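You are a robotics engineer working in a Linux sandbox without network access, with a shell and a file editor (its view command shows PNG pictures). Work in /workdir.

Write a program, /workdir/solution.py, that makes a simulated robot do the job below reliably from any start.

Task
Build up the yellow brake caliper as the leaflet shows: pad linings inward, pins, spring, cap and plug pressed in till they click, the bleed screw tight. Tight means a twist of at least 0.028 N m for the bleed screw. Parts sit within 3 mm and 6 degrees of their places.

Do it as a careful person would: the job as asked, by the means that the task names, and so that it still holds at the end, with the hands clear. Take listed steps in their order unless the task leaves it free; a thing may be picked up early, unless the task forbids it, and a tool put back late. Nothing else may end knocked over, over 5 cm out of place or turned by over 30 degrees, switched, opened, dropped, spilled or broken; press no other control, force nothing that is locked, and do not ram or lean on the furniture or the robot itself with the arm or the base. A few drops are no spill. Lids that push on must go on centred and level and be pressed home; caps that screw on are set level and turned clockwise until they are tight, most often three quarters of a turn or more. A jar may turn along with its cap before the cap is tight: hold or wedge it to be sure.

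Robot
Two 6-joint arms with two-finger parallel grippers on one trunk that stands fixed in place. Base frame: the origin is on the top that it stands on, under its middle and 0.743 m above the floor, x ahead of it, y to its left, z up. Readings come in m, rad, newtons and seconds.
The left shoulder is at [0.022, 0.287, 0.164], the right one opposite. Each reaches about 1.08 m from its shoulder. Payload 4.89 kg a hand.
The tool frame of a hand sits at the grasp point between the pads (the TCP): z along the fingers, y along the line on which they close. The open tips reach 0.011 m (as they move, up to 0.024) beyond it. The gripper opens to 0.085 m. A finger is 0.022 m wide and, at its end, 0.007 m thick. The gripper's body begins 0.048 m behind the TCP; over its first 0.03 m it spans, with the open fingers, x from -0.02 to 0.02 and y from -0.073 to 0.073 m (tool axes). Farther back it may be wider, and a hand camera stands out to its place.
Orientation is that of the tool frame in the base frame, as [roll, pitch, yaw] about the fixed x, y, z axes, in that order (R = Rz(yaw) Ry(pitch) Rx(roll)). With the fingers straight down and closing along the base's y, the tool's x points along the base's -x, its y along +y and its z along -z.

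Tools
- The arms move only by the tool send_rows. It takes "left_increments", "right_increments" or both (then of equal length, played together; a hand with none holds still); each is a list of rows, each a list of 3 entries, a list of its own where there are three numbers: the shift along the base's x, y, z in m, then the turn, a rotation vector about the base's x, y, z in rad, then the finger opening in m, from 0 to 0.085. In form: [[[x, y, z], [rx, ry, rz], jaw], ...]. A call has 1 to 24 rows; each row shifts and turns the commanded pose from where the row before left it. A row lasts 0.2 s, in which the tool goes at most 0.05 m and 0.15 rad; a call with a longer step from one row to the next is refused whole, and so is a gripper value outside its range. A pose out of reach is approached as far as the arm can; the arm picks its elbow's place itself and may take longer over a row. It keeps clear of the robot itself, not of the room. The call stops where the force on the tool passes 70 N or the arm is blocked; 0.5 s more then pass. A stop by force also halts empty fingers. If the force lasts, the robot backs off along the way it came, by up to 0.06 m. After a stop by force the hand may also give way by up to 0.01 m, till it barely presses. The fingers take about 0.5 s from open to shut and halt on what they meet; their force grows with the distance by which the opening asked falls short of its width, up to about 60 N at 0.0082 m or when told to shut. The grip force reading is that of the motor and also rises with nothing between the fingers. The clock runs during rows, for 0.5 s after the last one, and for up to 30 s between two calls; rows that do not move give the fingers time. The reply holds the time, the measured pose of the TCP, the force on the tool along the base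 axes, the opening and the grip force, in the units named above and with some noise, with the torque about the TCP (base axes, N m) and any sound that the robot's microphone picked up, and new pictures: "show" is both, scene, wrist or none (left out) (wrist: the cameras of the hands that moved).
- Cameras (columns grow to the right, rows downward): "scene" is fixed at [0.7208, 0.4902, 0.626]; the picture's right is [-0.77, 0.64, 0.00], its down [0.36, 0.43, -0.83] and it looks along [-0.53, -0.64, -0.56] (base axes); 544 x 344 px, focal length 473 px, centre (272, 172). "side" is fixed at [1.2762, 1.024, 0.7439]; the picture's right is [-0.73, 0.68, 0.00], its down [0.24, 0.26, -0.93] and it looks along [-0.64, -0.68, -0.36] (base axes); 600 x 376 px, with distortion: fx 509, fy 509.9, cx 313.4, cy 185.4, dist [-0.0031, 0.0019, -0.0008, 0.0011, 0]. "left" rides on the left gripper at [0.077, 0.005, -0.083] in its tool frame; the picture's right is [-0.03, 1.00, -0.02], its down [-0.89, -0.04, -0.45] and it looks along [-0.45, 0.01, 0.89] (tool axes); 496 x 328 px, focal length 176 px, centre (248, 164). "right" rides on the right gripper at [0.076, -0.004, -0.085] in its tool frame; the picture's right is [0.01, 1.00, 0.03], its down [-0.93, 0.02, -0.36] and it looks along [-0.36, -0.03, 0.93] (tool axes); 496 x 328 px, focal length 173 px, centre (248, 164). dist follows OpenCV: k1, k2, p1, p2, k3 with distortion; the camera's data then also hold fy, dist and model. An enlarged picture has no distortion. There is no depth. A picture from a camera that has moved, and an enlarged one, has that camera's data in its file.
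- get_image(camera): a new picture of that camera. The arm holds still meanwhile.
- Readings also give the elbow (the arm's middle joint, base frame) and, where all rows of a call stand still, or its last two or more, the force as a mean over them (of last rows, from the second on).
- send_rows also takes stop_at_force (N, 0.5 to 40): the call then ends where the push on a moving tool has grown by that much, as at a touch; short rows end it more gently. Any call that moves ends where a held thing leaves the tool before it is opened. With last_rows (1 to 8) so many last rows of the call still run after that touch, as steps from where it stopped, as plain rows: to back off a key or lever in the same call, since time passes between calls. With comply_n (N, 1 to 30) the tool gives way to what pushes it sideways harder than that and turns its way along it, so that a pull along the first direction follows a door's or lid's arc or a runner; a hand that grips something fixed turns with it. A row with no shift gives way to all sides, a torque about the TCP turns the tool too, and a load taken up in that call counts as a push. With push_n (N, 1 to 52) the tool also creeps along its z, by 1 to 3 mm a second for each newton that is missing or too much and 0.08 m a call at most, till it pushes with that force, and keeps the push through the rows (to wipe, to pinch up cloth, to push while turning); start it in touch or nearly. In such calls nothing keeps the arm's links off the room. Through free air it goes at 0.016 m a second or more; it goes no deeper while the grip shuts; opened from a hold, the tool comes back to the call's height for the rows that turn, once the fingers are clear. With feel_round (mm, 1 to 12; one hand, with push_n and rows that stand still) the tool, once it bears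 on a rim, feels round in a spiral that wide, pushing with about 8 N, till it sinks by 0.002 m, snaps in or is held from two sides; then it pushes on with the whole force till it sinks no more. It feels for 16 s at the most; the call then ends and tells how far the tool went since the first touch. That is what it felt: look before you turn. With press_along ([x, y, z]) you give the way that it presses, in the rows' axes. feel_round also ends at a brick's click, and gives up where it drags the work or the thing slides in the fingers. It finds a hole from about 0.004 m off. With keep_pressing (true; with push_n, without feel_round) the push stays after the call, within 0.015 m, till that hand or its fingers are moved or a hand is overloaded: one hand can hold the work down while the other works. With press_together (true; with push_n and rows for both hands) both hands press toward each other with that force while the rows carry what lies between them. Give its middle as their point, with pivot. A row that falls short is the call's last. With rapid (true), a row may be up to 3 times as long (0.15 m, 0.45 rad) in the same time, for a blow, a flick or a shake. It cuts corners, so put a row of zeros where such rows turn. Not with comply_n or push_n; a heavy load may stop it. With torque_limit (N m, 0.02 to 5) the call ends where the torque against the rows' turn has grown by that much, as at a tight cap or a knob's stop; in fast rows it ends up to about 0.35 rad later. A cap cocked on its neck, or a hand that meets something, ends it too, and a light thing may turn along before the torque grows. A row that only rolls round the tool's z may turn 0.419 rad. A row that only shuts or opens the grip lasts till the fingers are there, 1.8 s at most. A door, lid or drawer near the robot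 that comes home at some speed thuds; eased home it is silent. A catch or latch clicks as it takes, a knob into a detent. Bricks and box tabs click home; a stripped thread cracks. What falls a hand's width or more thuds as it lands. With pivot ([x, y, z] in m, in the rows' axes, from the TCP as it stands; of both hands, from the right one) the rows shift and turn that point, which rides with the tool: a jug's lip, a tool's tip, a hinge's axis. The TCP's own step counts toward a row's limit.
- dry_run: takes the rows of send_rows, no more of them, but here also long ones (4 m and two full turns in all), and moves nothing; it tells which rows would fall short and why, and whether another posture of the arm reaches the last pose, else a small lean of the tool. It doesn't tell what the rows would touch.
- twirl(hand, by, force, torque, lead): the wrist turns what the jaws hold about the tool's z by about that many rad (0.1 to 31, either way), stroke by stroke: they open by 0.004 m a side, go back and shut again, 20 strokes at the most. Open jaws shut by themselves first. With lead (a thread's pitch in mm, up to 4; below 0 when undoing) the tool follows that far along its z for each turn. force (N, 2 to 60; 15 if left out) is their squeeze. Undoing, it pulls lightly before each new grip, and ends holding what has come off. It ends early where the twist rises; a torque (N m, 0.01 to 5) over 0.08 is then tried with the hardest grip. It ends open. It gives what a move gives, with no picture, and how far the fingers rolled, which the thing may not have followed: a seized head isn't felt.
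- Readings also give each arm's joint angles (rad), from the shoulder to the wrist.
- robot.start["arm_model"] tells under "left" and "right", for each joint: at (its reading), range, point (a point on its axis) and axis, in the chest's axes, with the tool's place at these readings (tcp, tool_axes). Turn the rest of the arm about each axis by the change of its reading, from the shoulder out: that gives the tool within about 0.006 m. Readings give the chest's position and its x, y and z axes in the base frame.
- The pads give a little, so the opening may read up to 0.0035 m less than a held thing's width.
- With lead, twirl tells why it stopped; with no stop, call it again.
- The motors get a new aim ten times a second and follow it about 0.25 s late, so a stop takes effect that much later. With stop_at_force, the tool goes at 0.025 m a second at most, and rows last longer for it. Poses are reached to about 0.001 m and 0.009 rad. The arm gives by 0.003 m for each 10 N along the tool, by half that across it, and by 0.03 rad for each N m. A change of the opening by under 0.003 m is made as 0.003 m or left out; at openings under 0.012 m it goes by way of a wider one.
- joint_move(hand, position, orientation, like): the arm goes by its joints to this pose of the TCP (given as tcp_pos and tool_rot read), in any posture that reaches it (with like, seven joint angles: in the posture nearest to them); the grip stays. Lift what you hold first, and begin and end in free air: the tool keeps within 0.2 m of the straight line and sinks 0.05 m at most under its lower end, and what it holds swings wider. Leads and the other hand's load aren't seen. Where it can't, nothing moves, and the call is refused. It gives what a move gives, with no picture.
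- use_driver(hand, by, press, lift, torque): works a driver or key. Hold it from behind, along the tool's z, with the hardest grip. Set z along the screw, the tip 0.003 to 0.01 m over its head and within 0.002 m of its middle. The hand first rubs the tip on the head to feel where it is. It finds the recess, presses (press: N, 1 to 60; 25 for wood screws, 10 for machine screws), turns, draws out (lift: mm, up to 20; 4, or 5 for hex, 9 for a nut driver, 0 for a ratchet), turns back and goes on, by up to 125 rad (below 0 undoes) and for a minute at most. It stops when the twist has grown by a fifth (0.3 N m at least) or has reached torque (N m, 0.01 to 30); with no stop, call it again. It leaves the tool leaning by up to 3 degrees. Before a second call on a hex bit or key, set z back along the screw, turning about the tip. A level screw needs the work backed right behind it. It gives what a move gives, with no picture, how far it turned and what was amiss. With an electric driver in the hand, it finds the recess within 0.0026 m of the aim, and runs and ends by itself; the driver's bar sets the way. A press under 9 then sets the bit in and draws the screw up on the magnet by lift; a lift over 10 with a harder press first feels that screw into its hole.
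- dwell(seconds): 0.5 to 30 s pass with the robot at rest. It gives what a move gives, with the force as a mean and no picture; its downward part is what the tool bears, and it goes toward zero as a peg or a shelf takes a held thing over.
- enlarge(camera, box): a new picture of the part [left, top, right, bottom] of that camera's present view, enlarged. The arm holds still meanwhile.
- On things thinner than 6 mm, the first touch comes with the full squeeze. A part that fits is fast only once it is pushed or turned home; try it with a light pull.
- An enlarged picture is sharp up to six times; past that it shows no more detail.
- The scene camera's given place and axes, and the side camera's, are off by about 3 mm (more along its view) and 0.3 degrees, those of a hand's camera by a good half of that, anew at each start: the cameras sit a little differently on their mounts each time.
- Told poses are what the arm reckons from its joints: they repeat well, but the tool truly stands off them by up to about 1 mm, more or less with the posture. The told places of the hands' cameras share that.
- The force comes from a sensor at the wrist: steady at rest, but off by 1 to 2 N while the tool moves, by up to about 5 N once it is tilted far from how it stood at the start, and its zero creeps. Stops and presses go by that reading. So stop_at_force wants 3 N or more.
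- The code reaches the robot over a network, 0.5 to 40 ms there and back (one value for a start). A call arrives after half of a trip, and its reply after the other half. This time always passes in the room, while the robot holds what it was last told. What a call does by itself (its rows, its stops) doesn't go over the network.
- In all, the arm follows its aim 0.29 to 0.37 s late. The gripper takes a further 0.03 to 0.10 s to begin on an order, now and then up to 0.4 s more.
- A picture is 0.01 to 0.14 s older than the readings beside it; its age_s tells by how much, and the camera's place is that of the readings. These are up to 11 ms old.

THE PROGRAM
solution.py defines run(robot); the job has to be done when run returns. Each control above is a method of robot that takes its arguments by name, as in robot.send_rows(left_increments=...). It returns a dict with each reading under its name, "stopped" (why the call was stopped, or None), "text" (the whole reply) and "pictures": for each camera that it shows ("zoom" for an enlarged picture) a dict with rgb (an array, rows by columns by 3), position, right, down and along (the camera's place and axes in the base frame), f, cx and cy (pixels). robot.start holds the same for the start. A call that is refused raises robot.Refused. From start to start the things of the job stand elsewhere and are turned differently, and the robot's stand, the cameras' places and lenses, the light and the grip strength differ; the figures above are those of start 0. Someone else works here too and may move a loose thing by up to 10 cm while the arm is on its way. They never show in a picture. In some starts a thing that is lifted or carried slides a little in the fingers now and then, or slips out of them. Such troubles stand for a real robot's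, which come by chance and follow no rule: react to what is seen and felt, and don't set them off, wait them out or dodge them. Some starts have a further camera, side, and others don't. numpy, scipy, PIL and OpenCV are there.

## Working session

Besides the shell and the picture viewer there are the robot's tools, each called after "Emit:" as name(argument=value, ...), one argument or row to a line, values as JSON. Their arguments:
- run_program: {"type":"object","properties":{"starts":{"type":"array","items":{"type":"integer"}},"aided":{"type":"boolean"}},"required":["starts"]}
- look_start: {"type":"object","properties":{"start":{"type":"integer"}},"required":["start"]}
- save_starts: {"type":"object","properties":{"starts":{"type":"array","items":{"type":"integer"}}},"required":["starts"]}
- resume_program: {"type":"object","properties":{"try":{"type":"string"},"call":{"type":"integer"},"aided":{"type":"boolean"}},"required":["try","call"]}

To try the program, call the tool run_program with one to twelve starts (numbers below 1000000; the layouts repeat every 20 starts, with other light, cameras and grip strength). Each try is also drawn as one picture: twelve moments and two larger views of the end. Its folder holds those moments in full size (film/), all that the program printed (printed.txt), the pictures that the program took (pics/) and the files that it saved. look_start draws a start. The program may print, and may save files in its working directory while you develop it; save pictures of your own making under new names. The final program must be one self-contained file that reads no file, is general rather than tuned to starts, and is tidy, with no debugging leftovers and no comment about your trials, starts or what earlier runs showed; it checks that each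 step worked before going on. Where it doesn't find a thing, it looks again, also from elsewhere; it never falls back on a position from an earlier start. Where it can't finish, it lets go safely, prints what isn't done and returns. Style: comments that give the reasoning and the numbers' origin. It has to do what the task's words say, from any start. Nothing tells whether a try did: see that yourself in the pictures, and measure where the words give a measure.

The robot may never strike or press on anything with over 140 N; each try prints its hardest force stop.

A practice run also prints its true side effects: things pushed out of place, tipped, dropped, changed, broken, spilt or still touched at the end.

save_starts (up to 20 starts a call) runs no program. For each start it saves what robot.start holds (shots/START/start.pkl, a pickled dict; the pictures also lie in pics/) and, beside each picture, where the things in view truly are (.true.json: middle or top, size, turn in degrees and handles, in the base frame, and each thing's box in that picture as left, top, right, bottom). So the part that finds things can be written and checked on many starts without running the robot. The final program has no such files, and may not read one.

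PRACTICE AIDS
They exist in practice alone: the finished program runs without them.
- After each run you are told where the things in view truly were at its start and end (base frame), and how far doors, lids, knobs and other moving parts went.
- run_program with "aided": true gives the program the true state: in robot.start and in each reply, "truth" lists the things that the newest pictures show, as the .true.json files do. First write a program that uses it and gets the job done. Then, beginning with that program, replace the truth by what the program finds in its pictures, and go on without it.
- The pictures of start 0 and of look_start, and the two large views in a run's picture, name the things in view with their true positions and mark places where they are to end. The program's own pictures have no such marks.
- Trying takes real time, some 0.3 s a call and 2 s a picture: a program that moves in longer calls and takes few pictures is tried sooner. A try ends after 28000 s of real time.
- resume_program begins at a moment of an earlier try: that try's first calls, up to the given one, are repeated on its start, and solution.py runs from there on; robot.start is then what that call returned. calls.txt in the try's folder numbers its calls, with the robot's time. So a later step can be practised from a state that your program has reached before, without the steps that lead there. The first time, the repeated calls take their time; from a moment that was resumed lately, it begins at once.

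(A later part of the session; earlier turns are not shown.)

```bash
cd /workdir && cat src/j_parts.py && cat src/g_rig.py
```

```text
# ---------------------------------------------------------------------------------------------
# The parts: how each is held, and how it goes in
# ---------------------------------------------------------------------------------------------

# tips: the fingertips' pose in the part's frame. width: the opening read when it is held there.
# cost: how much room the grip is worth less than the best one. short: how far from its seat the
# part is when the fingers are in the way and have to take it anew.
Grip = collections.namedtuple("Grip", "tips width cost short")

# nose: the point that enters first. way: where it goes, in the caliper's frame. stroke: from the
# nose entering to the seat. spins: the turns about z that leave the part as it is. squeeze: how far
# the jaws are told to shut beyond its width. bears: how far before its seat it may come to a stop
# by right, to be pressed or screwed on from there. clicks: whether it has a catch.
Kind = collections.namedtuple("Kind", "shape colour grips nose way stroke spins squeeze bears clicks")


def at(x, y, z, yaw=0, tip=ZERO):
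    """A pose from mm and degrees: first tipped by a rotation vector, then turned by yaw."""
    return Pose(MM * np.array([x, y, z]), turn(yaw * DEG * Z) @ turn(np.multiply(tip, DEG)))


# The ways that a part can lie on a level top, the steadiest two first.
RESTS = {
    PAD: [at(0, 0, PAD_HEIGHT), at(0, 36, PLATE_HALF, 0, -90 * X), at(0, -36, -LINING_Y, 0, 90 * X)],
    PIN: [at(-35, 0, 4.55, 0, 1.6 * Y)],
    SPRING: [at(0, 0, 0), at(0, 0, 10.55, 0, 90 * X), at(0, 0, SPRING_HEIGHT, 0, 180 * X)],
    SCREW: [at(0, -15, 5.3, 0, 90 * X)],
    PLUG: [at(0, -11, 6.1, 0, 102 * X), at(0, 0, 0, 0, 180 * X), at(0, 0, PLUG_LENGTH)],
    CAP: [at(0, 0, CAP_LENGTH), at(0, -7, 6.4, 0, 90 * X), at(0, 0, 0, 0, 180 * X)]}

LEANS = (0, -12, 12, -22, 22)


def grips_at(x, z, lowest, width, yaws, leans=LEANS, cost=0.0, short=0.0):
    """Grips with the fingers' middle line through a point (mm) and their lowest corner at a level.
    They may lean about the line on which they close, which takes the wrist round what is near."""
    grips = []
    for yaw, lean in itertools.product(yaws, leans):
        sin, cos = abs(math.sin(lean * DEG)), math.cos(lean * DEG)
        depth = (z - lowest - CORNER_X * sin - CORNER_RADIUS * (1 - cos)) / cos
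        line = Pose(MM * np.array([x, 0, z]), pointing_down(yaw * DEG) @ turn(lean * DEG * Y))
        grips.append(Grip(line @ Pose(depth * MM * Z), width * MM, cost + abs(lean) / 100, short * MM))
    return grips


def pin_grips():
    """By the head, best with the camera over the point. Where the hand cannot get that far back
    from the caliper, by the shank between the cradle's posts, to be fed in hand over hand. Off a
    flat top, the fingertips get just past its middle."""
    grips, depths = [], [(lean, -8) for lean in LEANS] + [(0, -2.3)]
    for yaw, (lean, lowest) in itertools.product((0, 180), depths):
        ahead = 11.5 + abs(lean) / 7  # from the fingers' middle to where they meet the washer
        cost = 0.6 * (yaw != 0) + 0.4 * (lowest != -8)
        grips += grips_at(-ahead, 0, lowest, 9.1, [yaw], [lean], cost)
        for x, width in ((-6, 9.1), (-2, 9.1), (2, 9.1), (17, 5), (25, 5), (34, 5), (39, 5), (43, 5), (47, 5)):
            grips += grips_at(x, 0, lowest, width, [yaw], [lean], cost + 0.6 + x / 50, short=x + ahead + 1.5)
    return grips


def fallen_grips(shape, lowest, width, short, leans=(25, 35, 45, 90)):
    """For a part that lies on its side: the fingers lean far off its axis, so that leaning the hand
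    over stands it up. Their corners reach along it to a level (mm), and to 1.3 mm over what it lies on."""
    grips, corners = [], box((-CORNER_X, CORNER_X), [0], [-CORNER_RADIUS])
    for rest, yaw, lean in itertools.product(RESTS[shape], (90, 270), leans):
        side, ways = round(rest.R[2, 1]), np.array([X, rest.R[2], Z])
        if side:
            axes = turn(-side * lean * DEG * X) @ pointing_down(yaw * DEG)
            levels = (0, CORNER_RADIUS + 1.3 - rest.p[2] / MM, CORNER_RADIUS + lowest)
            tips = np.linalg.solve(ways, levels - (corners @ axes.T @ ways.T).min(0))
            grips.append(Grip(Pose(tips * MM, axes), width * MM, 1.1 + abs(lean - 45) / 200, short * MM))
    return grips


FULL_GRIP = 10 * MM
STROKE = 120 * DEG  # the wrist turns the screw by two flats at a time
ALL_ROUND, FLATS = range(0, 360, 30), range(0, 360, 60)
# By the back plate's top, in the middle, where the fingers pass between the caliper's lugs.
PAD_KIND = Kind(PAD, DRAB, grips_at(0, -8, -16, 4.7, (0, 180)) + fallen_grips(PAD, -43, 71.7, 33),
                -PAD_HEIGHT * MM * Z, -Z, 70.5 * MM, [0], FULL_GRIP, 2 * MM, False)
PIN_KIND = Kind(PIN, DRAB, pin_grips(), PIN_LENGTH * MM * X, Y, PIN_LENGTH * MM, [0], FULL_GRIP, 55 * MM, True)
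# By the walls of its hat, or else by its edges, so that the fingers stay clear of the pads.
SPRING_KIND = Kind(SPRING, STEEL, grips_at(0, 20, 12.5, 17.3, (90, 270)) +
                   grips_at(0, 20, 14, 21.1, (0, 180), cost=0.3) + fallen_grips(SPRING, 12.5, 17.3, 3),
                   ZERO, -Z, 10 * MM, [0, 180], FULL_GRIP, 5 * MM, True)
# By two flats of its hexagon, and upright, as the wrist has to turn it.
SCREW_KIND = Kind(SCREW, BRASS, grips_at(0, -14, -17.3, 10.5, FLATS, [0]) + fallen_grips(SCREW, -23, 11.5, 6),
                  -SCREW_LENGTH * MM * Z, -Z, 10.1 * MM, FLATS, 5 * MM, 8 * MM, False)
# By its knob. Upside down, it is taken by its stem and laid on its side first; so is the cap.
PLUG_KIND = Kind(PLUG, RED, grips_at(0, -5, -9.5, 12.4, ALL_ROUND) +
                 fallen_grips(PLUG, -11, 12.4, 2, (25, 35, 90)) + fallen_grips(PLUG, -31.5, 8.4, 40, [141]),
                 -PLUG_LENGTH * MM * Z, -Z, 9 * MM, ALL_ROUND, FULL_GRIP, 5 * MM, True)
# The cap is hollow rubber: a full grip flattens it to 7 mm.
CAP_KIND = Kind(CAP, BLACK, grips_at(0, -5, -9, 12.8, ALL_ROUND) +
                fallen_grips(CAP, -13.5, 12.8, 3) + fallen_grips(CAP, -20, 12.8, 40, [135]),
                -CAP_LENGTH * MM * Z, -Z, 11 * MM, ALL_ROUND, 6 * MM, 6 * MM, True)

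# Where the parts are laid out: the holder, the places in it, and how far from them they may sit.
HOLES = ((24, 42.7), (71.75, 42.7))
HOMES = {
    PAD: (RACK, [at(x, slot * RACK_SLOT_Y + side * 4.77, RACK_FLOOR + PAD_HEIGHT, 90 - 90 * side)
                 for slot in (-1, 1) for side in (-1, 1) for x in range(-28, 29, 7)], 0.002),
    PIN: (BLOCK, [at(x, side * CRADLE_Y, CRADLE_Z, 90 * side) for x in CRADLE_XS for side in (-1, 1)], 0.01),
    SCREW: (BLOCK, [at(x, y, 38.6, yaw) for x, y in HOLES for yaw in (0, 20, 40)], 0.005),
    PLUG: (BLOCK, [at(x, y, 32.1) for x, y in HOLES], 0.005),
    CAP: (BLOCK, [], 0)}

# seat: the part's place in the caliper's frame, turned the way that suits the hand. rest: instead of
# that, the pose in which it is to be laid down. tools: the tool's poses that need room.
Plan = collections.namedtuple("Plan", "hand grip seat rest tools")


class Part(Body):
    """A body that has a seat on the caliper. Its pose is None while it has yet to be found."""

    def __init__(self, name, kind, seat):
        super().__init__(kind.shape, None)
        self.name, self.kind, self.seat = name, kind, seat
        self.fast = False   # whether it has clicked, or been screwed tight
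        self.traces = []    # the places where it was last known to be, the latest first
        self.failures = []  # the plans that came to nothing
        self.barred = []    # those of them that were out of reach, as it lies now

    def lose(self, place):
        self.pose, self.hand, self.traces, self.barred = None, None, [place] + self.traces, []


def tool_at(pose, grip):
    """The tool's pose when it holds a part that is at this pose."""
    tips = pose @ grip.tips
    return Pose(tips.p - finger_reach(grip.width) * tips.R[:, 2], tips.R)


def opening(grip):
    """The jaws' opening on the way to a grip and away from it: 5 mm to spare on each side."""
    return grip.width + 10 * MM


def hovering(tool):
    """The pose from which the camera takes its last look at a part, with the fingers clear of it."""
    return tool @ Pose(-0.05 * Z)


# A part sets out with its nose so far before the hole. Before that it is measured so far higher up,
# where it is clear of the caliper even if it has slid in the fingers.
STAND_OFF, OVER_SEAT = 3 * MM, 16 * MM


# Turns in the caliper's frame that swing a pin's head up or aside, the smallest first.
SLANTS = sorted(box(range(-12, 1), [0], range(-20, 21)), key=norm)


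def on_way(part, seat, caliper, back):
    """A part's pose so far before its seat. Where the mast stands close before the caliper, a pin
    enters aslant, by as little as takes its head past; its lug, 13 mm deep, has play for that."""
    pose = caliper.pose @ seat.shifted(-back * part.kind.way)
    if part.shape is not PIN:
        return pose
    hinge = Pose(pose.out(min(back + 6.5 * MM, PIN_LENGTH) * X), caliper.pose.R)
    slanted = (hinge @ at(0, 0, 0, 0, slant) @ hinge.inverse() @ pose for slant in SLANTS)
    return next((pin for pin in slanted if MAST_STEM.clearance(pin.out(PIN.patch.skin)) > 1.5 * MM), pose)


def short_of_seat(part, pose, caliper):
    """How far a part's nose is from where it belongs: back along its way, and to the side."""
    off = caliper.pose.into(pose.out(part.kind.nose)) - part.seat.out(part.kind.nose)
    back = -off @ part.kind.way
    return back, norm(off + back * part.kind.way)


def is_begun(part, pose, caliper):
    """Whether a part at this pose sits in its hole, if not all the way."""
    back, aside = short_of_seat(part, pose, caliper)
    return back < part.kind.stroke - MM and aside < 6 * MM


def plans_to_seat(part, caliper):
    """All ways to take a part to its seat. One that already sits in its hole only has to be pushed on."""
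    kind, begun, back = part.kind, is_begun(part, part.pose, caliper), short_of_seat(part, part.pose, caliper)[0]
    grips = [grip for grip in kind.grips if grip.short <= (max(0, back - 10 * MM) if begun else kind.stroke)]
    before = functools.cache(lambda seat, by: on_way(part, seat, caliper, by))
    for grip, seat in itertools.product(grips, spun(part.seat, kind.spins)):
        if begun and norm(turn_between(part.pose.R, caliper.pose.R @ seat.R)) > 0.6:
            continue
        tools = [tool_at(part.pose, grip), tool_at(before(seat, grip.short), grip)]
        tools += [hovering(tool) for tool in tools]
        if not begun:
            tools += [tool_at(before(seat, kind.stroke + STAND_OFF), grip).shifted(up * Z) for up in (0, OVER_SEAT)]
        if part.shape is SCREW and not grip.short:
            tools += [tools[1] @ upright(ZERO, share * STROKE) for share in (0.25, 0.5, 0.75, 1, 1.25)]
        yield from (Plan(hand, grip, seat, None, tools) for hand in HANDS)


def plans_to_lay_down(part, places):
    """All ways to lay a part down at one of some places, on its feet or on its side."""
    rests = [rest for rest in RESTS[part.shape][:2] if rest.lean < 120 * DEG]
    for place, yaw, rest in itertools.product(places, range(0, 360, 60), rests):
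        pose = upright(place, yaw * DEG, part.pose.s) @ rest
        for grip in part.kind.grips:
            tools = [tool_at(part.pose, grip), tool_at(pose, grip)]
            if all(tool.lean > 110 * DEG for tool in tools):
                yield from (Plan(hand, grip, None, pose, tools + [hovering(tool) for tool in tools]) for hand in HANDS)


def best_plan(part, plans, bench, begun):
    """Of some plans, the one that leaves the most room for the least cost; None if none has room."""
    rooms, known, ranked = {hand: bench.room(hand, but=part, alone=True) for hand in HANDS}, {}, []

    def rating(hand, tool, grip):
        key = (hand, *tool.p.round(3), *tool.R.round(2).flat, grip.width)
        if key not in known:
            posture = Posture(hand, tool)
            known[key] = rooms[hand].around(posture, opening(grip), ROOM_AT_WORK), posture.roll, posture.bend
        return known[key]

    for plan in plans:
        hand, grip = plan.hand, plan.grip
        if any(barred.hand == hand and barred.grip is grip for barred in part.barred):
            continue
        if any(rating(hand, tool, grip)[0] <= 0 for tool in plan.tools):
            continue
        spare, rolls, bends = zip(*(rating(hand, tool, grip) for tool in plan.tools))
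        if not begun:
            spare += (rooms[hand].for_jaws(plan.tools[0], opening(grip), grip.width),)
        cost = grip.cost + 0.1 * (hand != bench.busy) + 0.02 * (np.ptp(rolls) + np.abs(rolls).max())
        cost += 3 * max(0, max(bends) - 2.6)  # a sharply bent elbow brings the forearm up against the robot
        cost += sum(0.08 * (failed.hand == hand) + 0.05 * (failed.grip is grip) for failed in part.failures)
        ranked.append((min(spare), cost, plan))
    parking, best_worth, best = functools.cache(bench.parking), -math.inf, None
    for room, cost, plan in sorted(ranked, key=lambda entry: entry[1] - entry[0]):
        if room > 0 and room - cost > best_worth:
            room = min(room, parking(plan.hand)(plan.tools)[0])
            if room > 0 and room - cost > best_worth:
                best_worth, best = room - cost, plan
    return best


# ---------------------------------------------------------------------------------------------
# The robot's controls
# ---------------------------------------------------------------------------------------------

WIDE_OPEN, MOST_ROWS = 0.085, 24
ROW_SHIFT, ROW_TURN = 0.04, 0.14  # a little under what one row may take
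GIVE = 0.3 * MM                   # how far the arm gives along the tool for each newton


class Rig:
    """The robot, with its latest readings and the number of clicks that it has heard."""

    def __init__(self, robot):
        self.robot, self.readings, self.clicks = robot, robot.start, 0
        self.pictures = robot.start["pictures"]
        self.cameras = {name: Camera(name, picture) for name, picture in self.pictures.items()}
        self.first_shots = [Shot(self.cameras[name], picture, robot.start)
                            for name, picture in self.pictures.items()]
        self.mounts = {shot.camera.name: self.tool(shot.camera.name).inverse() @ shot.told
                       for shot in self.first_shots if shot.camera.name in HANDS}
        self.jaws = {hand: min(self.gap(hand), WIDE_OPEN) for hand in HANDS}
        self.tares = {hand: ZERO for hand in HANDS}

    def ask(self, control, **arguments):
        """The reply of a control."""
        try:
            return getattr(self.robot, control)(**arguments)
        except self.robot.Refused as refusal:
            raise Trouble(f"the robot refused: {refusal}") from refusal

    def call(self, control, **arguments):
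        """Runs a control that moves; returns why it was stopped, or None."""
        self.readings = self.ask(control, **arguments)
        self.clicks += self.heard("snap") or self.heard("click")
        return self.readings["stopped"]

    def heard(self, sound):
        return sound in str(self.readings.get("heard"))

    def tool(self, hand):
        return tool_pose(self.readings, hand)

    def gap(self, hand):
        return self.readings[f"{hand}_finger_gap"]

    def force(self, hand):
        return np.array(self.readings.get(f"{hand}_mean force", self.readings[f"{hand}_contact_force"]))

    def tare(self, hand):
        self.stay(hand, 2)
        self.tares[hand] = self.force(hand)

    def load(self, hand):
        """The force that has come onto the tool since it was last tared."""
        return self.force(hand) - self.tares[hand]

    def twist(self, hand):
        """The torque that resists a clockwise roll. One reading is off by up to 0.03 N m, hence five."""
        torques = []
        for _ in range(5):
            self.call("dwell", seconds=0.5)
            torques.append(self.readings[f"{hand}_torque"])
        return -np.mean(torques, 0) @ self.tool(hand).R[:, 2]

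    def shot(self, name):
        return Shot(self.cameras[name], self.ask("get_image", camera=name)["pictures"][name], self.readings)

    def close_ups(self, names, points, margin, covers=()):
        """Enlarged pictures of the points and so much around them, from those of the cameras that
        have a good part of them in view."""
        shots = []
        for name in names:
            camera = self.cameras[name]
            view = Shot(camera, self.pictures[name], self.readings)
            if name in HANDS:
                view.told = self.tool(name) @ self.mounts[name]
            if view.shows(points, covers).mean() < 0.2:
                continue
            pixels = view.project(points).clip(0, camera.size)
            span = np.ptp(pixels, axis=0) + 2 * margin * view.scale(points.mean(0))
            half = camera.size / 2 * np.clip((span / camera.size).max(), 1 / 6, 0.98)
            middle = np.clip((pixels.min(0) + pixels.max(0)) / 2, half, camera.size - half)
            reply = self.ask("enlarge", camera=name, box=[*(middle - half).tolist(), *(middle + half).tolist()])
            shots.append(Shot(camera, reply["pictures"]["zoom"], self.readings))
        return shots

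    def rows(self, hand, poses, pace=ROW_SHIFT, spin_pace=ROW_TURN):
        rows, last = [], self.tool(hand)
        for pose in poses:
            shift, spin = pose.p - last.p, turn_between(last.R, pose.R)
            count = max(1, math.ceil(norm(shift) / pace), math.ceil(norm(spin) / spin_pace))
            rows += [[(shift / count).tolist(), (spin / count).tolist(), float(self.jaws[hand])]] * count
            last = pose
        return rows

    def reaches(self, hand, poses):
        """Whether the arm can pass through the poses without meeting a joint's stop or the robot."""
        some = poses[::-math.ceil(len(poses) / MOST_ROWS)][::-1]
        reply = self.ask("dry_run", **{f"{hand}_increments": self.rows(hand, some, math.inf, math.inf)})
        return not any("fall short" in key for key in reply)

    def move(self, hand, *poses, pace=ROW_SHIFT, spin_pace=ROW_TURN, **limits):
        """Goes through the poses in straight lines; returns why it was stopped, or None."""
        rows = self.rows(hand, poses, pace, spin_pace)
        for at in range(0, len(rows), MOST_ROWS):
            stopped = self.call("send_rows", **{f"{hand}_increments": rows[at:at + MOST_ROWS]}, **limits)
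            if stopped:
                return stopped
        return None

    def shift(self, hand, by, **options):
        return self.move(hand, self.tool(hand).shifted(by), **options)

    def roll(self, hand, angle, spin_pace, lead=0.0, **limits):
        """Rolls the tool about its z, and advances it by lead for each turn."""
        goal = self.tool(hand) @ upright(lead * angle / math.tau * Z, angle)
        return self.move(hand, goal, spin_pace=spin_pace, **limits)

    def ease(self, hand):
        """Takes the load off the tool, a little less each time than the arm is said to give."""
        for _ in range(6):
            load, along = self.load(hand), self.tool(hand).R[:, 2]
            if norm(load) < 5:
                break
            self.shift(hand, GIVE * (0.7 * load + 0.3 * (load @ along) * along))

    def stay(self, hand, rows, **options):
        return self.move(hand, *[self.tool(hand)] * rows, **options)

    def grip(self, hand, jaw):
        self.jaws[hand] = jaw
        self.stay(hand, 1)

    def settle(self, hand, pose, point=ZERO, within=0.5 * MM):
        """Brings the tool, and above all that point of its frame, exactly to a pose nearby. The
        joints stick and slip by about 1 mm, so each round makes up only a part of the miss."""
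        for share in (1, 0.7, 0.6, 0.6, 0.5, 0.5, 0.5):
            now = self.tool(hand)
            miss, spin = pose.out(point) - now.out(point), turn_between(now.R, pose.R)
            if norm(miss) < within and norm(spin) < 0.008:
                break
            axes = turn(share * spin) @ now.R
            stopped = self.move(hand, Pose(now.out(point) + share * miss - axes @ point, axes), pace=0.015)
            if stopped:
                raise Trouble(stopped)
```

```bash
cd /workdir && cat src/f_search.py && cat src/i_bench.py && cat dev/lib.py
```

```text
# ---------------------------------------------------------------------------------------------
# Searching: colour tells roughly where a thing may be, its edges tell whether it is there
# ---------------------------------------------------------------------------------------------

# Ranges of log(blue / red), log(green / red) and log(brightness). They hold for a camera that shows
# the caliper's grey plate in these proportions, with a margin for the shifts of the things' colours.
PLATE = np.array([1.055, 1.0, 0.945])
YELLOW = ((-9, -1.2), (-0.8, 0), (3.4, 9))
WOOD = ((-1.15, -0.45), (-0.5, -0.13), (3.9, 9))
PAPER = ((-0.4, 0), (-0.25, 0.08), (4.4, 9))
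STEEL = ((-0.45, 0.06), (-0.3, 0.07), (4.2, 9))
BENCH = ((0.04, 0.7), (0.02, 0.5), (3.3, 5.15))
BRASS = ((-2.3, -0.45), (-0.6, 0), (3.4, 9))
RED = ((-9, -0.7), (-9, -0.7), (3.3, 9))
BLACK = ((-0.6, 0.13), (-0.35, 0.1), (0, 4.3))
DRAB = ((-0.75, 0.12), (-0.38, 0.1), (0, 4.9))
CELL = 6 * MM
BENCH_GRID = np.stack(np.meshgrid(np.arange(-0.45, 0.9, CELL), np.arange(-0.75, 0.75, CELL), [0.0],
                                  indexing="ij"), -1)[:, :, 0]


def likeness(rgb, colour):
    """How well (0..1) pixel values fit a colour's ranges."""
    red, green, blue = np.moveaxis(np.log(rgb + 4), -1, 0)
    result = 1
    for value, (low, high), soft in zip((blue - red, green - red, np.log(rgb.mean(-1) + 4)), colour,
                                        (0.12, 0.08, 0.3)):
        result = result * (0.5 + np.minimum(value - low, high - value) / soft).clip(0, 1)
    return result


def balance(caliper, shots, others):
    """Sets the gains of each camera that has enough of the caliper's plate in view."""
    plate = caliper.pose.out(MM * box(range(-95, 96, 10), range(-65, 66, 10), [6.1]))
    colours = collections.defaultdict(list)
    for shot in shots:
        shown = plate[shot.shows(plate, [caliper, *others])]
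        colours[shot.camera] += list(sample(shot.smooth(0.7)[0], shot.project(shown)))
    for camera, seen in colours.items():
        if len(seen) > 20:
            grey = np.median(seen, 0) + 4
            camera.gains = (PLATE * grey.mean() / grey).clip(0.8, 1.25)


class ColourMap:
    """What several pictures agree on about the colours at some height over the whole bench."""

    def __init__(self, shots, bench):
        self.shots, self.bench = shots, bench

    def level(self, height):
        """For each picture: what it shows over the grid at this height, and how much that counts."""
        points = BENCH_GRID + (self.bench + height) * Z
        views = []
        for shot in self.shots:
            sparse = points[::3, ::3]
            shown = shot.shows(sparse.reshape(-1, 3)).reshape(sparse.shape[:2])
            # A steep view counts for more: less stands in its way.
            steep = unit(shot.pose.p - sparse)[..., 2].clip(0.2)
            weight = cv2.resize((shown * steep).astype(np.float32), points.shape[1::-1])
            views.append((shot.camera.gains * sample(shot.smooth(0.7)[0], shot.project(points)), weight))
        return views

    def of(self, colour, height):
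        """The share of the views that show this colour. For the bare bench one view is enough,
        since a thing beside it may stand in the way of the others."""
        views = self.level(height)
        if colour == BENCH:
            return np.max([likeness(rgb, colour) * (2 * weight).clip(0, 1) for rgb, weight in views], 0)
        return sum(likeness(rgb, colour) * weight for rgb, weight in views) / (
            0.1 + sum(weight for _, weight in views))

    def specks(self, colour, known):
        """Places where a little of this colour has the bare bench around it, the likeliest first."""
        share, bench, around = self.of(colour, 0.01), self.of(BENCH, 0), (round(0.1 / CELL),) * 2
        scores = cv2.GaussianBlur(share * (1 - bench / 2), (0, 0), 1.5) - cv2.blur(share, around)
        scores *= cv2.blur(bench, around)
        for side in MIRROR.values():
            scores[np.abs(BENCH_GRID - SHOULDER * side)[..., :2].max(2) < FOOT_HALF] = 0
        return (place for place, _ in self.peaks(scores[None], known, 0.06))

    def clearings(self, near, known):
        """Places with a hand's span of bare bench around them, those near to a point first."""
        scores = cv2.blur(self.of(BENCH, 0), (round(0.16 / CELL),) * 2)
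        scores /= 1 + np.linalg.norm(BENCH_GRID - near, axis=2)
        return (place for place, _ in self.peaks(scores[None], known, 0.15))

    def peaks(self, scores, known, apart):
        """The places and layers of a stack of maps that score best where no known thing stands."""
        for thing in known:
            local = thing.pose.into(BENCH_GRID)[..., :2]
            scores[:, np.all(np.abs(local) < thing.shape.corners[:, :2].max(0) + 0.01, 2)] = 0
        while True:
            layer, row, column = np.unravel_index(scores.argmax(), scores.shape)
            yield BENCH_GRID[row, column] + self.bench * Z, layer
            scores[:, np.linalg.norm(BENCH_GRID - BENCH_GRID[row, column], axis=2) < apart] = 0

    def places(self, shape, colour, size, known):
        """Upright poses of a thing, the likeliest first: it has its colour, the bench shows around
        it, and no known thing stands there."""
        body = shape.skin[shape.skin[:, 2] > 0.3 * shape.corners[:, 2].max()]
        body = size * body[np.linspace(0, len(body) - 1, 60).astype(int)]
        step = max(0.02, round(body[:, 2].max() / 4, 2))
        angles = np.arange(24) * 15 * DEG
        ring = np.column_stack([np.cos(angles), np.sin(angles), 0 * angles])
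        ring /= np.abs(ring).max(1, keepdims=True)
        half, share = size * shape.corners.max(0), functools.cache(self.of)

        def mean_over(points, tint, yaw):
            return sum(np.roll(share(tint, step * round(z / step)), (-round(x / CELL), -round(y / CELL)), (0, 1))
                       for x, y, z in points @ turn(yaw * Z).T) / len(points)

        scores = np.array([(0.1 + mean_over(body, colour, yaw)) * (
            mean_over(ring * (1.1 * half + 0.01), BENCH, yaw) - mean_over(ring * 0.75 * half, BENCH, yaw) / 2)
            for yaw in angles])
        return (upright(place, angles[layer], size)
                for place, layer in self.peaks(scores, known, min(0.05, 0.6 * shape.radius)))


def edge_field(shot, blur):
    """Per pixel, the way that the picture's edges run near it, as a vector of twice their angle."""
    image, grain = shot.smooth(0.7)
    down, right = np.gradient(image, axis=(0, 1))
    xx, yy, xy = (np.sum(a * b, 2) for a, b in ((right, right), (down, down), (right, down)))
    field = np.dstack([xx - yy, 2 * xy]) / (xx + yy + (2 * grain + 2) ** 2)[..., None]
    field = cv2.GaussianBlur(field, (0, 0), blur) * math.sqrt(1 + blur ** 2 / 2)
    field[[0, -1]] = field[:, [0, -1]] = 0
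    return field


@functools.lru_cache(maxsize=8)
def colour_field(shot, colour):
    field = likeness(shot.camera.gains * shot.smooth(0.7)[0], colour).astype(np.float32)
    field[[0, -1]] = field[:, [0, -1]] = 0
    return field


def blobs(shot, colour, breadth):
    """The pixels where a patch of this colour and about this breadth differs from what lies on all
    sides of it, the plainest first. A mere edge bends the picture's values one way only."""
    values = cv2.GaussianBlur(np.log(shot.rgb.astype(np.float32) + 4), (0, 0), breadth / 3)
    (yy, xy), (_, xx) = (np.gradient(slope, axis=(0, 1)) for slope in np.gradient(values, axis=(0, 1)))
    contrast = np.sqrt((xx * yy - xy ** 2).clip(0)).sum(2) * breadth ** 2
    contrast *= cv2.GaussianBlur(colour_field(shot, colour), (0, 0), breadth / 4)
    while contrast.max() > 0.25:
        pixel = cv2.minMaxLoc(contrast)[3]
        yield np.array(pixel, float)
        cv2.circle(contrast, pixel, round(1.3 * breadth), 0, -1)


def face_points(shape, pose, shot, others):
    """Some points of a shape's coloured patch that nothing else hides."""
    skin = shape.patch.skin
    points = pose.out(0.85 * skin[np.linspace(0, len(skin) - 1, 24).astype(int)] + 0.15 * shape.patch.middle)
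    return points[shot.shows(points, others)]


def tint(body, shot, colour, others):
    """The share of a body that has this colour in the shot."""
    points = face_points(body.shape, body.pose_in(shot), shot, others)
    return sample(colour_field(shot, colour), shot.project(points)).sum() / max(len(points), 4)


def plainness(body, shot, ground, others):
    """How surely (0..1) a matched body is the real thing: its edges are found, it is not mostly
    hidden, and the colour of what it is meant to lie on shows around it."""
    shown = len(outline(body, shot, others)[0]) / max(len(outline(body, shot)[0]), 1)
    rim = cv2.convexHull(shot.project(body.pose.out(body.shape.corners)).astype(np.float32))[:, 0]
    margin = 5 * MM * shot.scale(body.pose.p)
    around = np.vstack([np.linspace(a, b, 1 + int(norm(b - a))) + margin * unit(b - a)[::-1] * (-1, 1)
                        for a, b in zip(rim, np.roll(rim, 1, 0))])
    return body.match * min(1, shown / 0.7) * min(1, 0.6 + 0.5 * sample(colour_field(shot, ground), around).mean())


def sweep(shape, poses, shots, reach, step, others=(), colour=None):
    """Slides each pose over a level grid, so far each way. Returns for each one its best score and
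    place, the best first."""
    line = step * np.arange(-round(reach / step), round(reach / step) + 1)
    results = []
    for pose in poses:
        shifts = box(line, line, [0])
        for twin in (other for other in others if other.shape is shape):
            apart = pose.out(shape.middle) + shifts - twin.pose.out(shape.middle)
            shifts = shifts[np.linalg.norm(apart, axis=1) > 0.02]
        weights = np.ones(len(shifts))
        if colour and len(shifts):
            points = face_points(shape, pose, shots[0], others)
            weights = 1 + sample(colour_field(shots[0], colour), shots[0].project(points + shifts[:, None])).sum(1)
            likeliest = np.argsort(-weights)[:400]
            shifts, weights = shifts[likeliest], weights[likeliest]
        scores = np.zeros(len(shifts))
        for shot in shots:
            scale = shot.scale(pose.out(shape.middle))
            points, _, normals = outline(Body(shape, pose), shot, others, scale * shape.radius / 7)
            if len(points):
                field = edge_field(shot, 2 ** (round(2 * math.log2(max(0.5, 0.5 * step * scale))) / 2))
                twice = np.column_stack([normals[:, 0] ** 2 - normals[:, 1] ** 2, 2 * normals.prod(1)])
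                scores += np.einsum("spk,pk->s", sample(field, shot.project(points + shifts[:, None])), twice)
        if len(shifts):
            results.append(((scores * weights).max(), pose.shifted(shifts[(scores * weights).argmax()])))
    return sorted(results, key=lambda result: -result[0])


def spun(pose, angles):
    """The pose turned about the vertical by each of the angles, in degrees."""
    return [Pose(pose.p, turn(angle * DEG * Z) @ pose.R, pose.s) for angle in angles]


def match_among(shape, poses, shots, reach, doubts, others=(), colour=None):
    """The body that fits the shots best, out of those found by sliding the poses so far."""
    step = 1.3 * MM + shape.radius / 55
    bodies = [Body(shape, pose) for _, pose in sweep(shape, poses, shots, reach, step, others, colour)[:4]]
    for body in bodies:
        fit(body, shots, doubts, step * np.array([2, 1.5, 1, 0.7, 0.4]), others)
    return max(bodies, key=lambda body: body.match, default=Body(shape, None))


def right_way_round(body, shots, doubts, others=()):
    """Settles the way that a nearly symmetric thing faces, by fitting it both ways."""
    twin = Body(body.shape, spun(body.pose, [180])[0])
    if fit(twin, shots, doubts, NEAR, others) > fit(body, shots, doubts, NEAR, others):
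        body.pose, body.match = twin.pose, twin.match


class Bench:
    """What stands where, and the arms' moves among it."""

    def __init__(self, rig):
        self.rig = rig
        self.things = []
        self.height, self.size = 0.0, 1.0  # of the bench top, and of the job's things
        self.busy = None                   # the hand that was last at work

    def others(self, *but):
        """The things whose places are known and that no hand holds."""
        return [thing for thing in self.things if thing.pose and not thing.hand and thing not in but]

    def balls(self, hand, tool, first_limb=0):
        posture = Posture(hand, tool)
        return np.vstack([*posture.arm[first_limb:], posture.carried(hand_balls(WIDE_OPEN))])

    def room(self, hand, but=None, alone=False):
        """The room for an arm. With alone, only the shoulder of the other one counts. The leaflet's
        ends are seen from afar, to some 25 mm, so it counts as that much longer."""
        other, things = (OTHER[hand], self.rig.tool(OTHER[hand])), self.others(but)
        things += [Body(LEAFLET, thing.pose @ Pose(x * X)) for thing in things if thing.shape is LEAFLET
                   for x in (-0.025, 0.025)]
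        return Room(things, self.height, Posture(*other).arm[0] if alone else self.balls(*other))

    def route(self, hand, goal):
        """The poses that take a hand, with what it holds, through free air to a goal, or None."""
        loads = [thing.pose.out(thing.shape.skin[::12]) for thing in self.things if thing.hand == hand]
        load = np.insert(np.vstack([np.zeros((0, 3))] + loads), 3, 4 * MM, axis=1)
        return self.room(hand).way(hand, self.rig.tool(hand), goal, self.rig.jaws[hand], load, self.rig.reaches)

    def travel(self, hand, goal, route=None):
        """Takes a hand to a goal; out of a tight corner, by way of folding the arm up first."""
        route = route or self.route(hand, goal)
        if not route and self.rig.tool(hand).p[2] < 0.5:
            self.fold(hand)
            route = self.route(hand, goal)
        if not route:
            raise OutOfReach(f"the {hand} arm has no free way to {goal.p.round(3)}")
        stopped = self.rig.move(hand, *route)
        if stopped:
            raise Trouble(stopped)

    def swings(self, hand):
        """The swings that an arm can get to: the foot of its upper arm sweeps round some 70 mm over
        the bench and cannot pass a taller thing."""
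        room, now = self.room(hand, alone=True), Posture(hand, self.rig.tool(hand)).swing

        def gap(swing):
            return room.gaps(Posture(hand, parked(hand, swing)).arm[1]).min()

        least = min(2 * MM, gap(now) - MM)
        return [now] + [swing for step in (-0.1, 0.1) for swing in itertools.takewhile(
            lambda swing: abs(swing) < 2 and gap(swing) > least, itertools.count(now + step, step))]

    def parking(self, hand):
        """Returns a function that tells, for poses of this hand, how much room the other arm can
        leave them (1 is plenty) and where it best waits for that, swinging as little as may be."""
        idle, own = OTHER[hand], self.swings(hand)
        room, swings = self.room(idle, alone=True), self.swings(idle)
        stands = [(pose, self.balls(idle, pose, 1), room.around(Posture(idle, pose), WIDE_OPEN) / 3 - abs(swing - swings[0]) / 10)
                  for swing in swings for pose in [parked(idle, swing)]]

        def best_for(poses):
            needed = np.vstack([self.balls(hand, pose) for pose in poses])
            rated = [(min(1, gaps_between(balls, needed).min() / (3 * ROOM_WANTED)), worth, pose)
                     for pose, balls, worth in stands]
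            left, _, pose = max(rated, key=lambda entry: entry[0] + entry[1])
            gets_there = all(min(own) - 0.1 < Posture(hand, pose).swing < max(own) + 0.1 for pose in poses)
            return (min(1, 3 * left) if gets_there else -1), pose

        return best_for

    def fold(self, hand):
        """Takes a hand up and to its own side, as far as there is a way."""
        tool = self.rig.tool(hand)
        swing = bearings(hand, tool)[0]
        for pose in (parked(hand, min(swing, 0.3)), parked(hand, min(swing, 0.7)), parked(hand, swing), tool.shifted(0.15 * Z)):
            route = self.route(hand, pose)
            if route:
                self.rig.move(hand, *route)
                return

    def make_way(self, hand, poses):
        """Takes the other arm out of the way of these poses, after this one if it bars the way."""
        idle, pose = OTHER[hand], self.parking(hand)(poses)[1]
        if norm(self.rig.tool(idle).p - pose.p) > 0.01:
            route = self.route(idle, pose)
            if not route:
                self.fold(hand)
            self.travel(idle, pose, route)
        self.busy = hand

    def viewpoints(self, hand, place, aside=0.0):
        """Poses with room to spare from which the hand's camera looks down on a place of the bench,
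        past the fingers, in the order of their roll."""
        room, found = self.room(hand, alone=True), []
        for yaw in np.arange(8) * 45 * DEG:
            axes = pointing_down(yaw)
            poses = [Pose(place * (1, 1, 0) + (self.height + height) * Z + axes @ (-0.035, aside, 0), axes)
                     for height in (0.19, 0.26, 0.34)]
            found += [pose for pose in poses if room.around(Posture(hand, pose), WIDE_OPEN) > 0.6][:1]
        return sorted(found, key=lambda pose: Posture(hand, pose).roll)

    def look_at(self, place, span):
        """A close-up of a place of the bench from a hand over it, if one can get there."""
        def effort(choice):
            hand, pose = choice
            _, reach, height, roll = bearings(hand, pose)
            # Close to its shoulder an arm stands in its own view.
            return ((hand != self.busy) + 10 * height + 20 * max(0, 0.33 - reach) +
                    0.3 * abs(roll - Posture(hand, self.rig.tool(hand)).roll))

        parking = functools.cache(self.parking)
        choices = sorted(((hand, pose) for hand in HANDS for pose in self.viewpoints(hand, place)), key=effort)
        for hand, pose in itertools.islice(((hand, pose) for hand, pose in choices if parking(hand)([pose])[0] > 0.5), 4):
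            with contextlib.suppress(OutOfReach):
                self.make_way(hand, [pose, pose.shifted(-0.1 * Z)])
                self.travel(hand, pose)
                break
        square = place + box((-span, 0, span), (-span, 0, span), (0.02,))
        return self.rig.close_ups([self.busy or HANDS[0]], square, 0)


from ut import *
import os
src=''.join(open(f'/workdir/src/{f}').read() for f in sorted(os.listdir('/workdir/src')) if f.endswith('.py'))
exec(compile(src,'/tmp/all.py','exec')); open('/tmp/all.py','w').write(src)
A=np.array
def around(s):
    L=pickle.load(open(f'/workdir/data/around{s}.pkl','rb'))
    st=pickle.load(open(f'/workdir/shots/{s}/start.pkl','rb'))
    for c,p in st['pictures'].items(): L.append({**p,'cam':c,'tag':'start','read':st})
    cams={p['cam']:Camera(p['cam'],p) for p in L if p['tag']=='full'}
    S=[]
    for p in L:
        c=p['cam']; r=p['read']
        sh=Shot(cams[c],p,r)
        sh.tag=p['tag']; sh.read=r; S.append(sh)
    T={}
    for p in L:
        for t in p.get('truth') or []: T[(t['name'],tuple(t['centre']))]=t
    for f in glob.glob(f'/workdir/shots/{s}/pics/*.true.json'):
        for t in json.load(open(f))['things']: T[(t['name'],tuple(t['centre']))]=t
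    return S,list(T.values())
def crop(sh,pt,half,out=400,bodies=(),txt=''):
    c=sh.project(A(pt,float)); r=half*sh.f/sh.pose.into(pt)[2]; k=out/2/r
    M=A([[k,0,out/2-k*c[0]],[0,k,out/2-k*c[1]]])
    im=cv2.warpAffine(sh.rgb,M,(out,out),flags=cv2.INTER_CUBIC).clip(0,255).astype(np.uint8)
    for b in bodies:
        for u,v in outline(b,sh,bodies,3/k)[1]*k+M[:,2]:
            if 0<=u<out-1 and 0<=v<out-1: im[int(round(v)),int(round(u))]=(0,255,0)
    cv2.putText(im,txt,(2,out-6),0,0.45,(255,0,255),1)
    return im
def best(S,pt,n=3,b=30):
    pt=A(pt,float); o=sorted([s for s in S if s.inside(s.project(pt),b)],key=lambda s:-s.f/norm(s.pose.p-pt)); R={}
    for s in o: R.setdefault(s.camera.name,s)
    return list(R.values())[:n]
class Log:
    def __init__(s,d):
        if not d.startswith('/'): d=sorted(glob.glob(f'/workdir/runs/*{d}'))[-1]
        s.d=d; s.S,s.F=pickle.load(open(d+'/log.pkl','rb')); s.cams={}
    def pic(s,n):
        p=dict(s.S[n]); p['rgb']=cv2.imread(s.d+'/'+p['rgb']) if isinstance(p['rgb'],str) else cv2.imdecode(p['rgb'],1); return p
    def shot(s,n,pose=None):
        p=s.pic(n); sh=Shot(Camera(p['cam'],p),p,p['read']); sh.n=n
        if pose is None:
            near=[(abs(m-n),m,c) for f in s.F for m,c in zip(f['shots'],f['cams']) if s.S[m]['cam']==p['cam']]
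            if near:
                _,m,c=min(near[::-1],key=lambda x:x[0]); q=s.S[m]
                sh.told=sh.told@(Pose(q['position'],np.column_stack([q['right'],q['down'],q['along']])).inverse()@Pose(*c))
        else: sh.told=Pose(*pose)
        return sh
    def fit(s,k):
        f=s.F[k]; G=globals()
        return Body(G[f['shape']],Pose(*f['pose']),f['hand']),[s.shot(n,c) for n,c in zip(f['shots'],f['cams'])],[Body(G[n],Pose(*p),h) for n,p,h in f['others'] if n]
    def view(s,k,out=400,half=None,ov=True):
        b,shots,o=s.fit(k); R=[]
        for sh in shots:
            pt=b.pose_in(sh).out(b.shape.middle); h=half or b.shape.radius*1.3+0.006
            im=crop(sh,pt,h,out,(),f'#{k} {sh.camera.name}{sh.n} m{s.F[k]["match"]:.2f}')
            c=sh.project(pt); kk=out/2/(h*sh.f/sh.pose.into(pt)[2])
            for u,v in (outline(b,sh,o,5/kk)[1]-c)*kk+out/2:
                if ov and 1<=u<out-1 and 1<=v<out-1: im[int(round(v)),int(round(u))]=(0,255,0)
            R.append(im)
        return R
class FakeRig:
    def __init__(s,read): s.readings=read; s.jaws={h:0.02 for h in HANDS}
    def tool(s,h): return tool_pose(s.readings,h)
def bench_at(L,k):
    """Bench as it stood at fit k"""
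    b,shots,o=L.fit(k); B=Bench(FakeRig(L.S[L.F[k]['shots'][0]]['read'])); B.things=o
    cal=[t for t in o+[b] if t.shape is CALIPER][0]; B.height,B.size=cal.pose.p[2],cal.pose.s
    return B,cal,b
```

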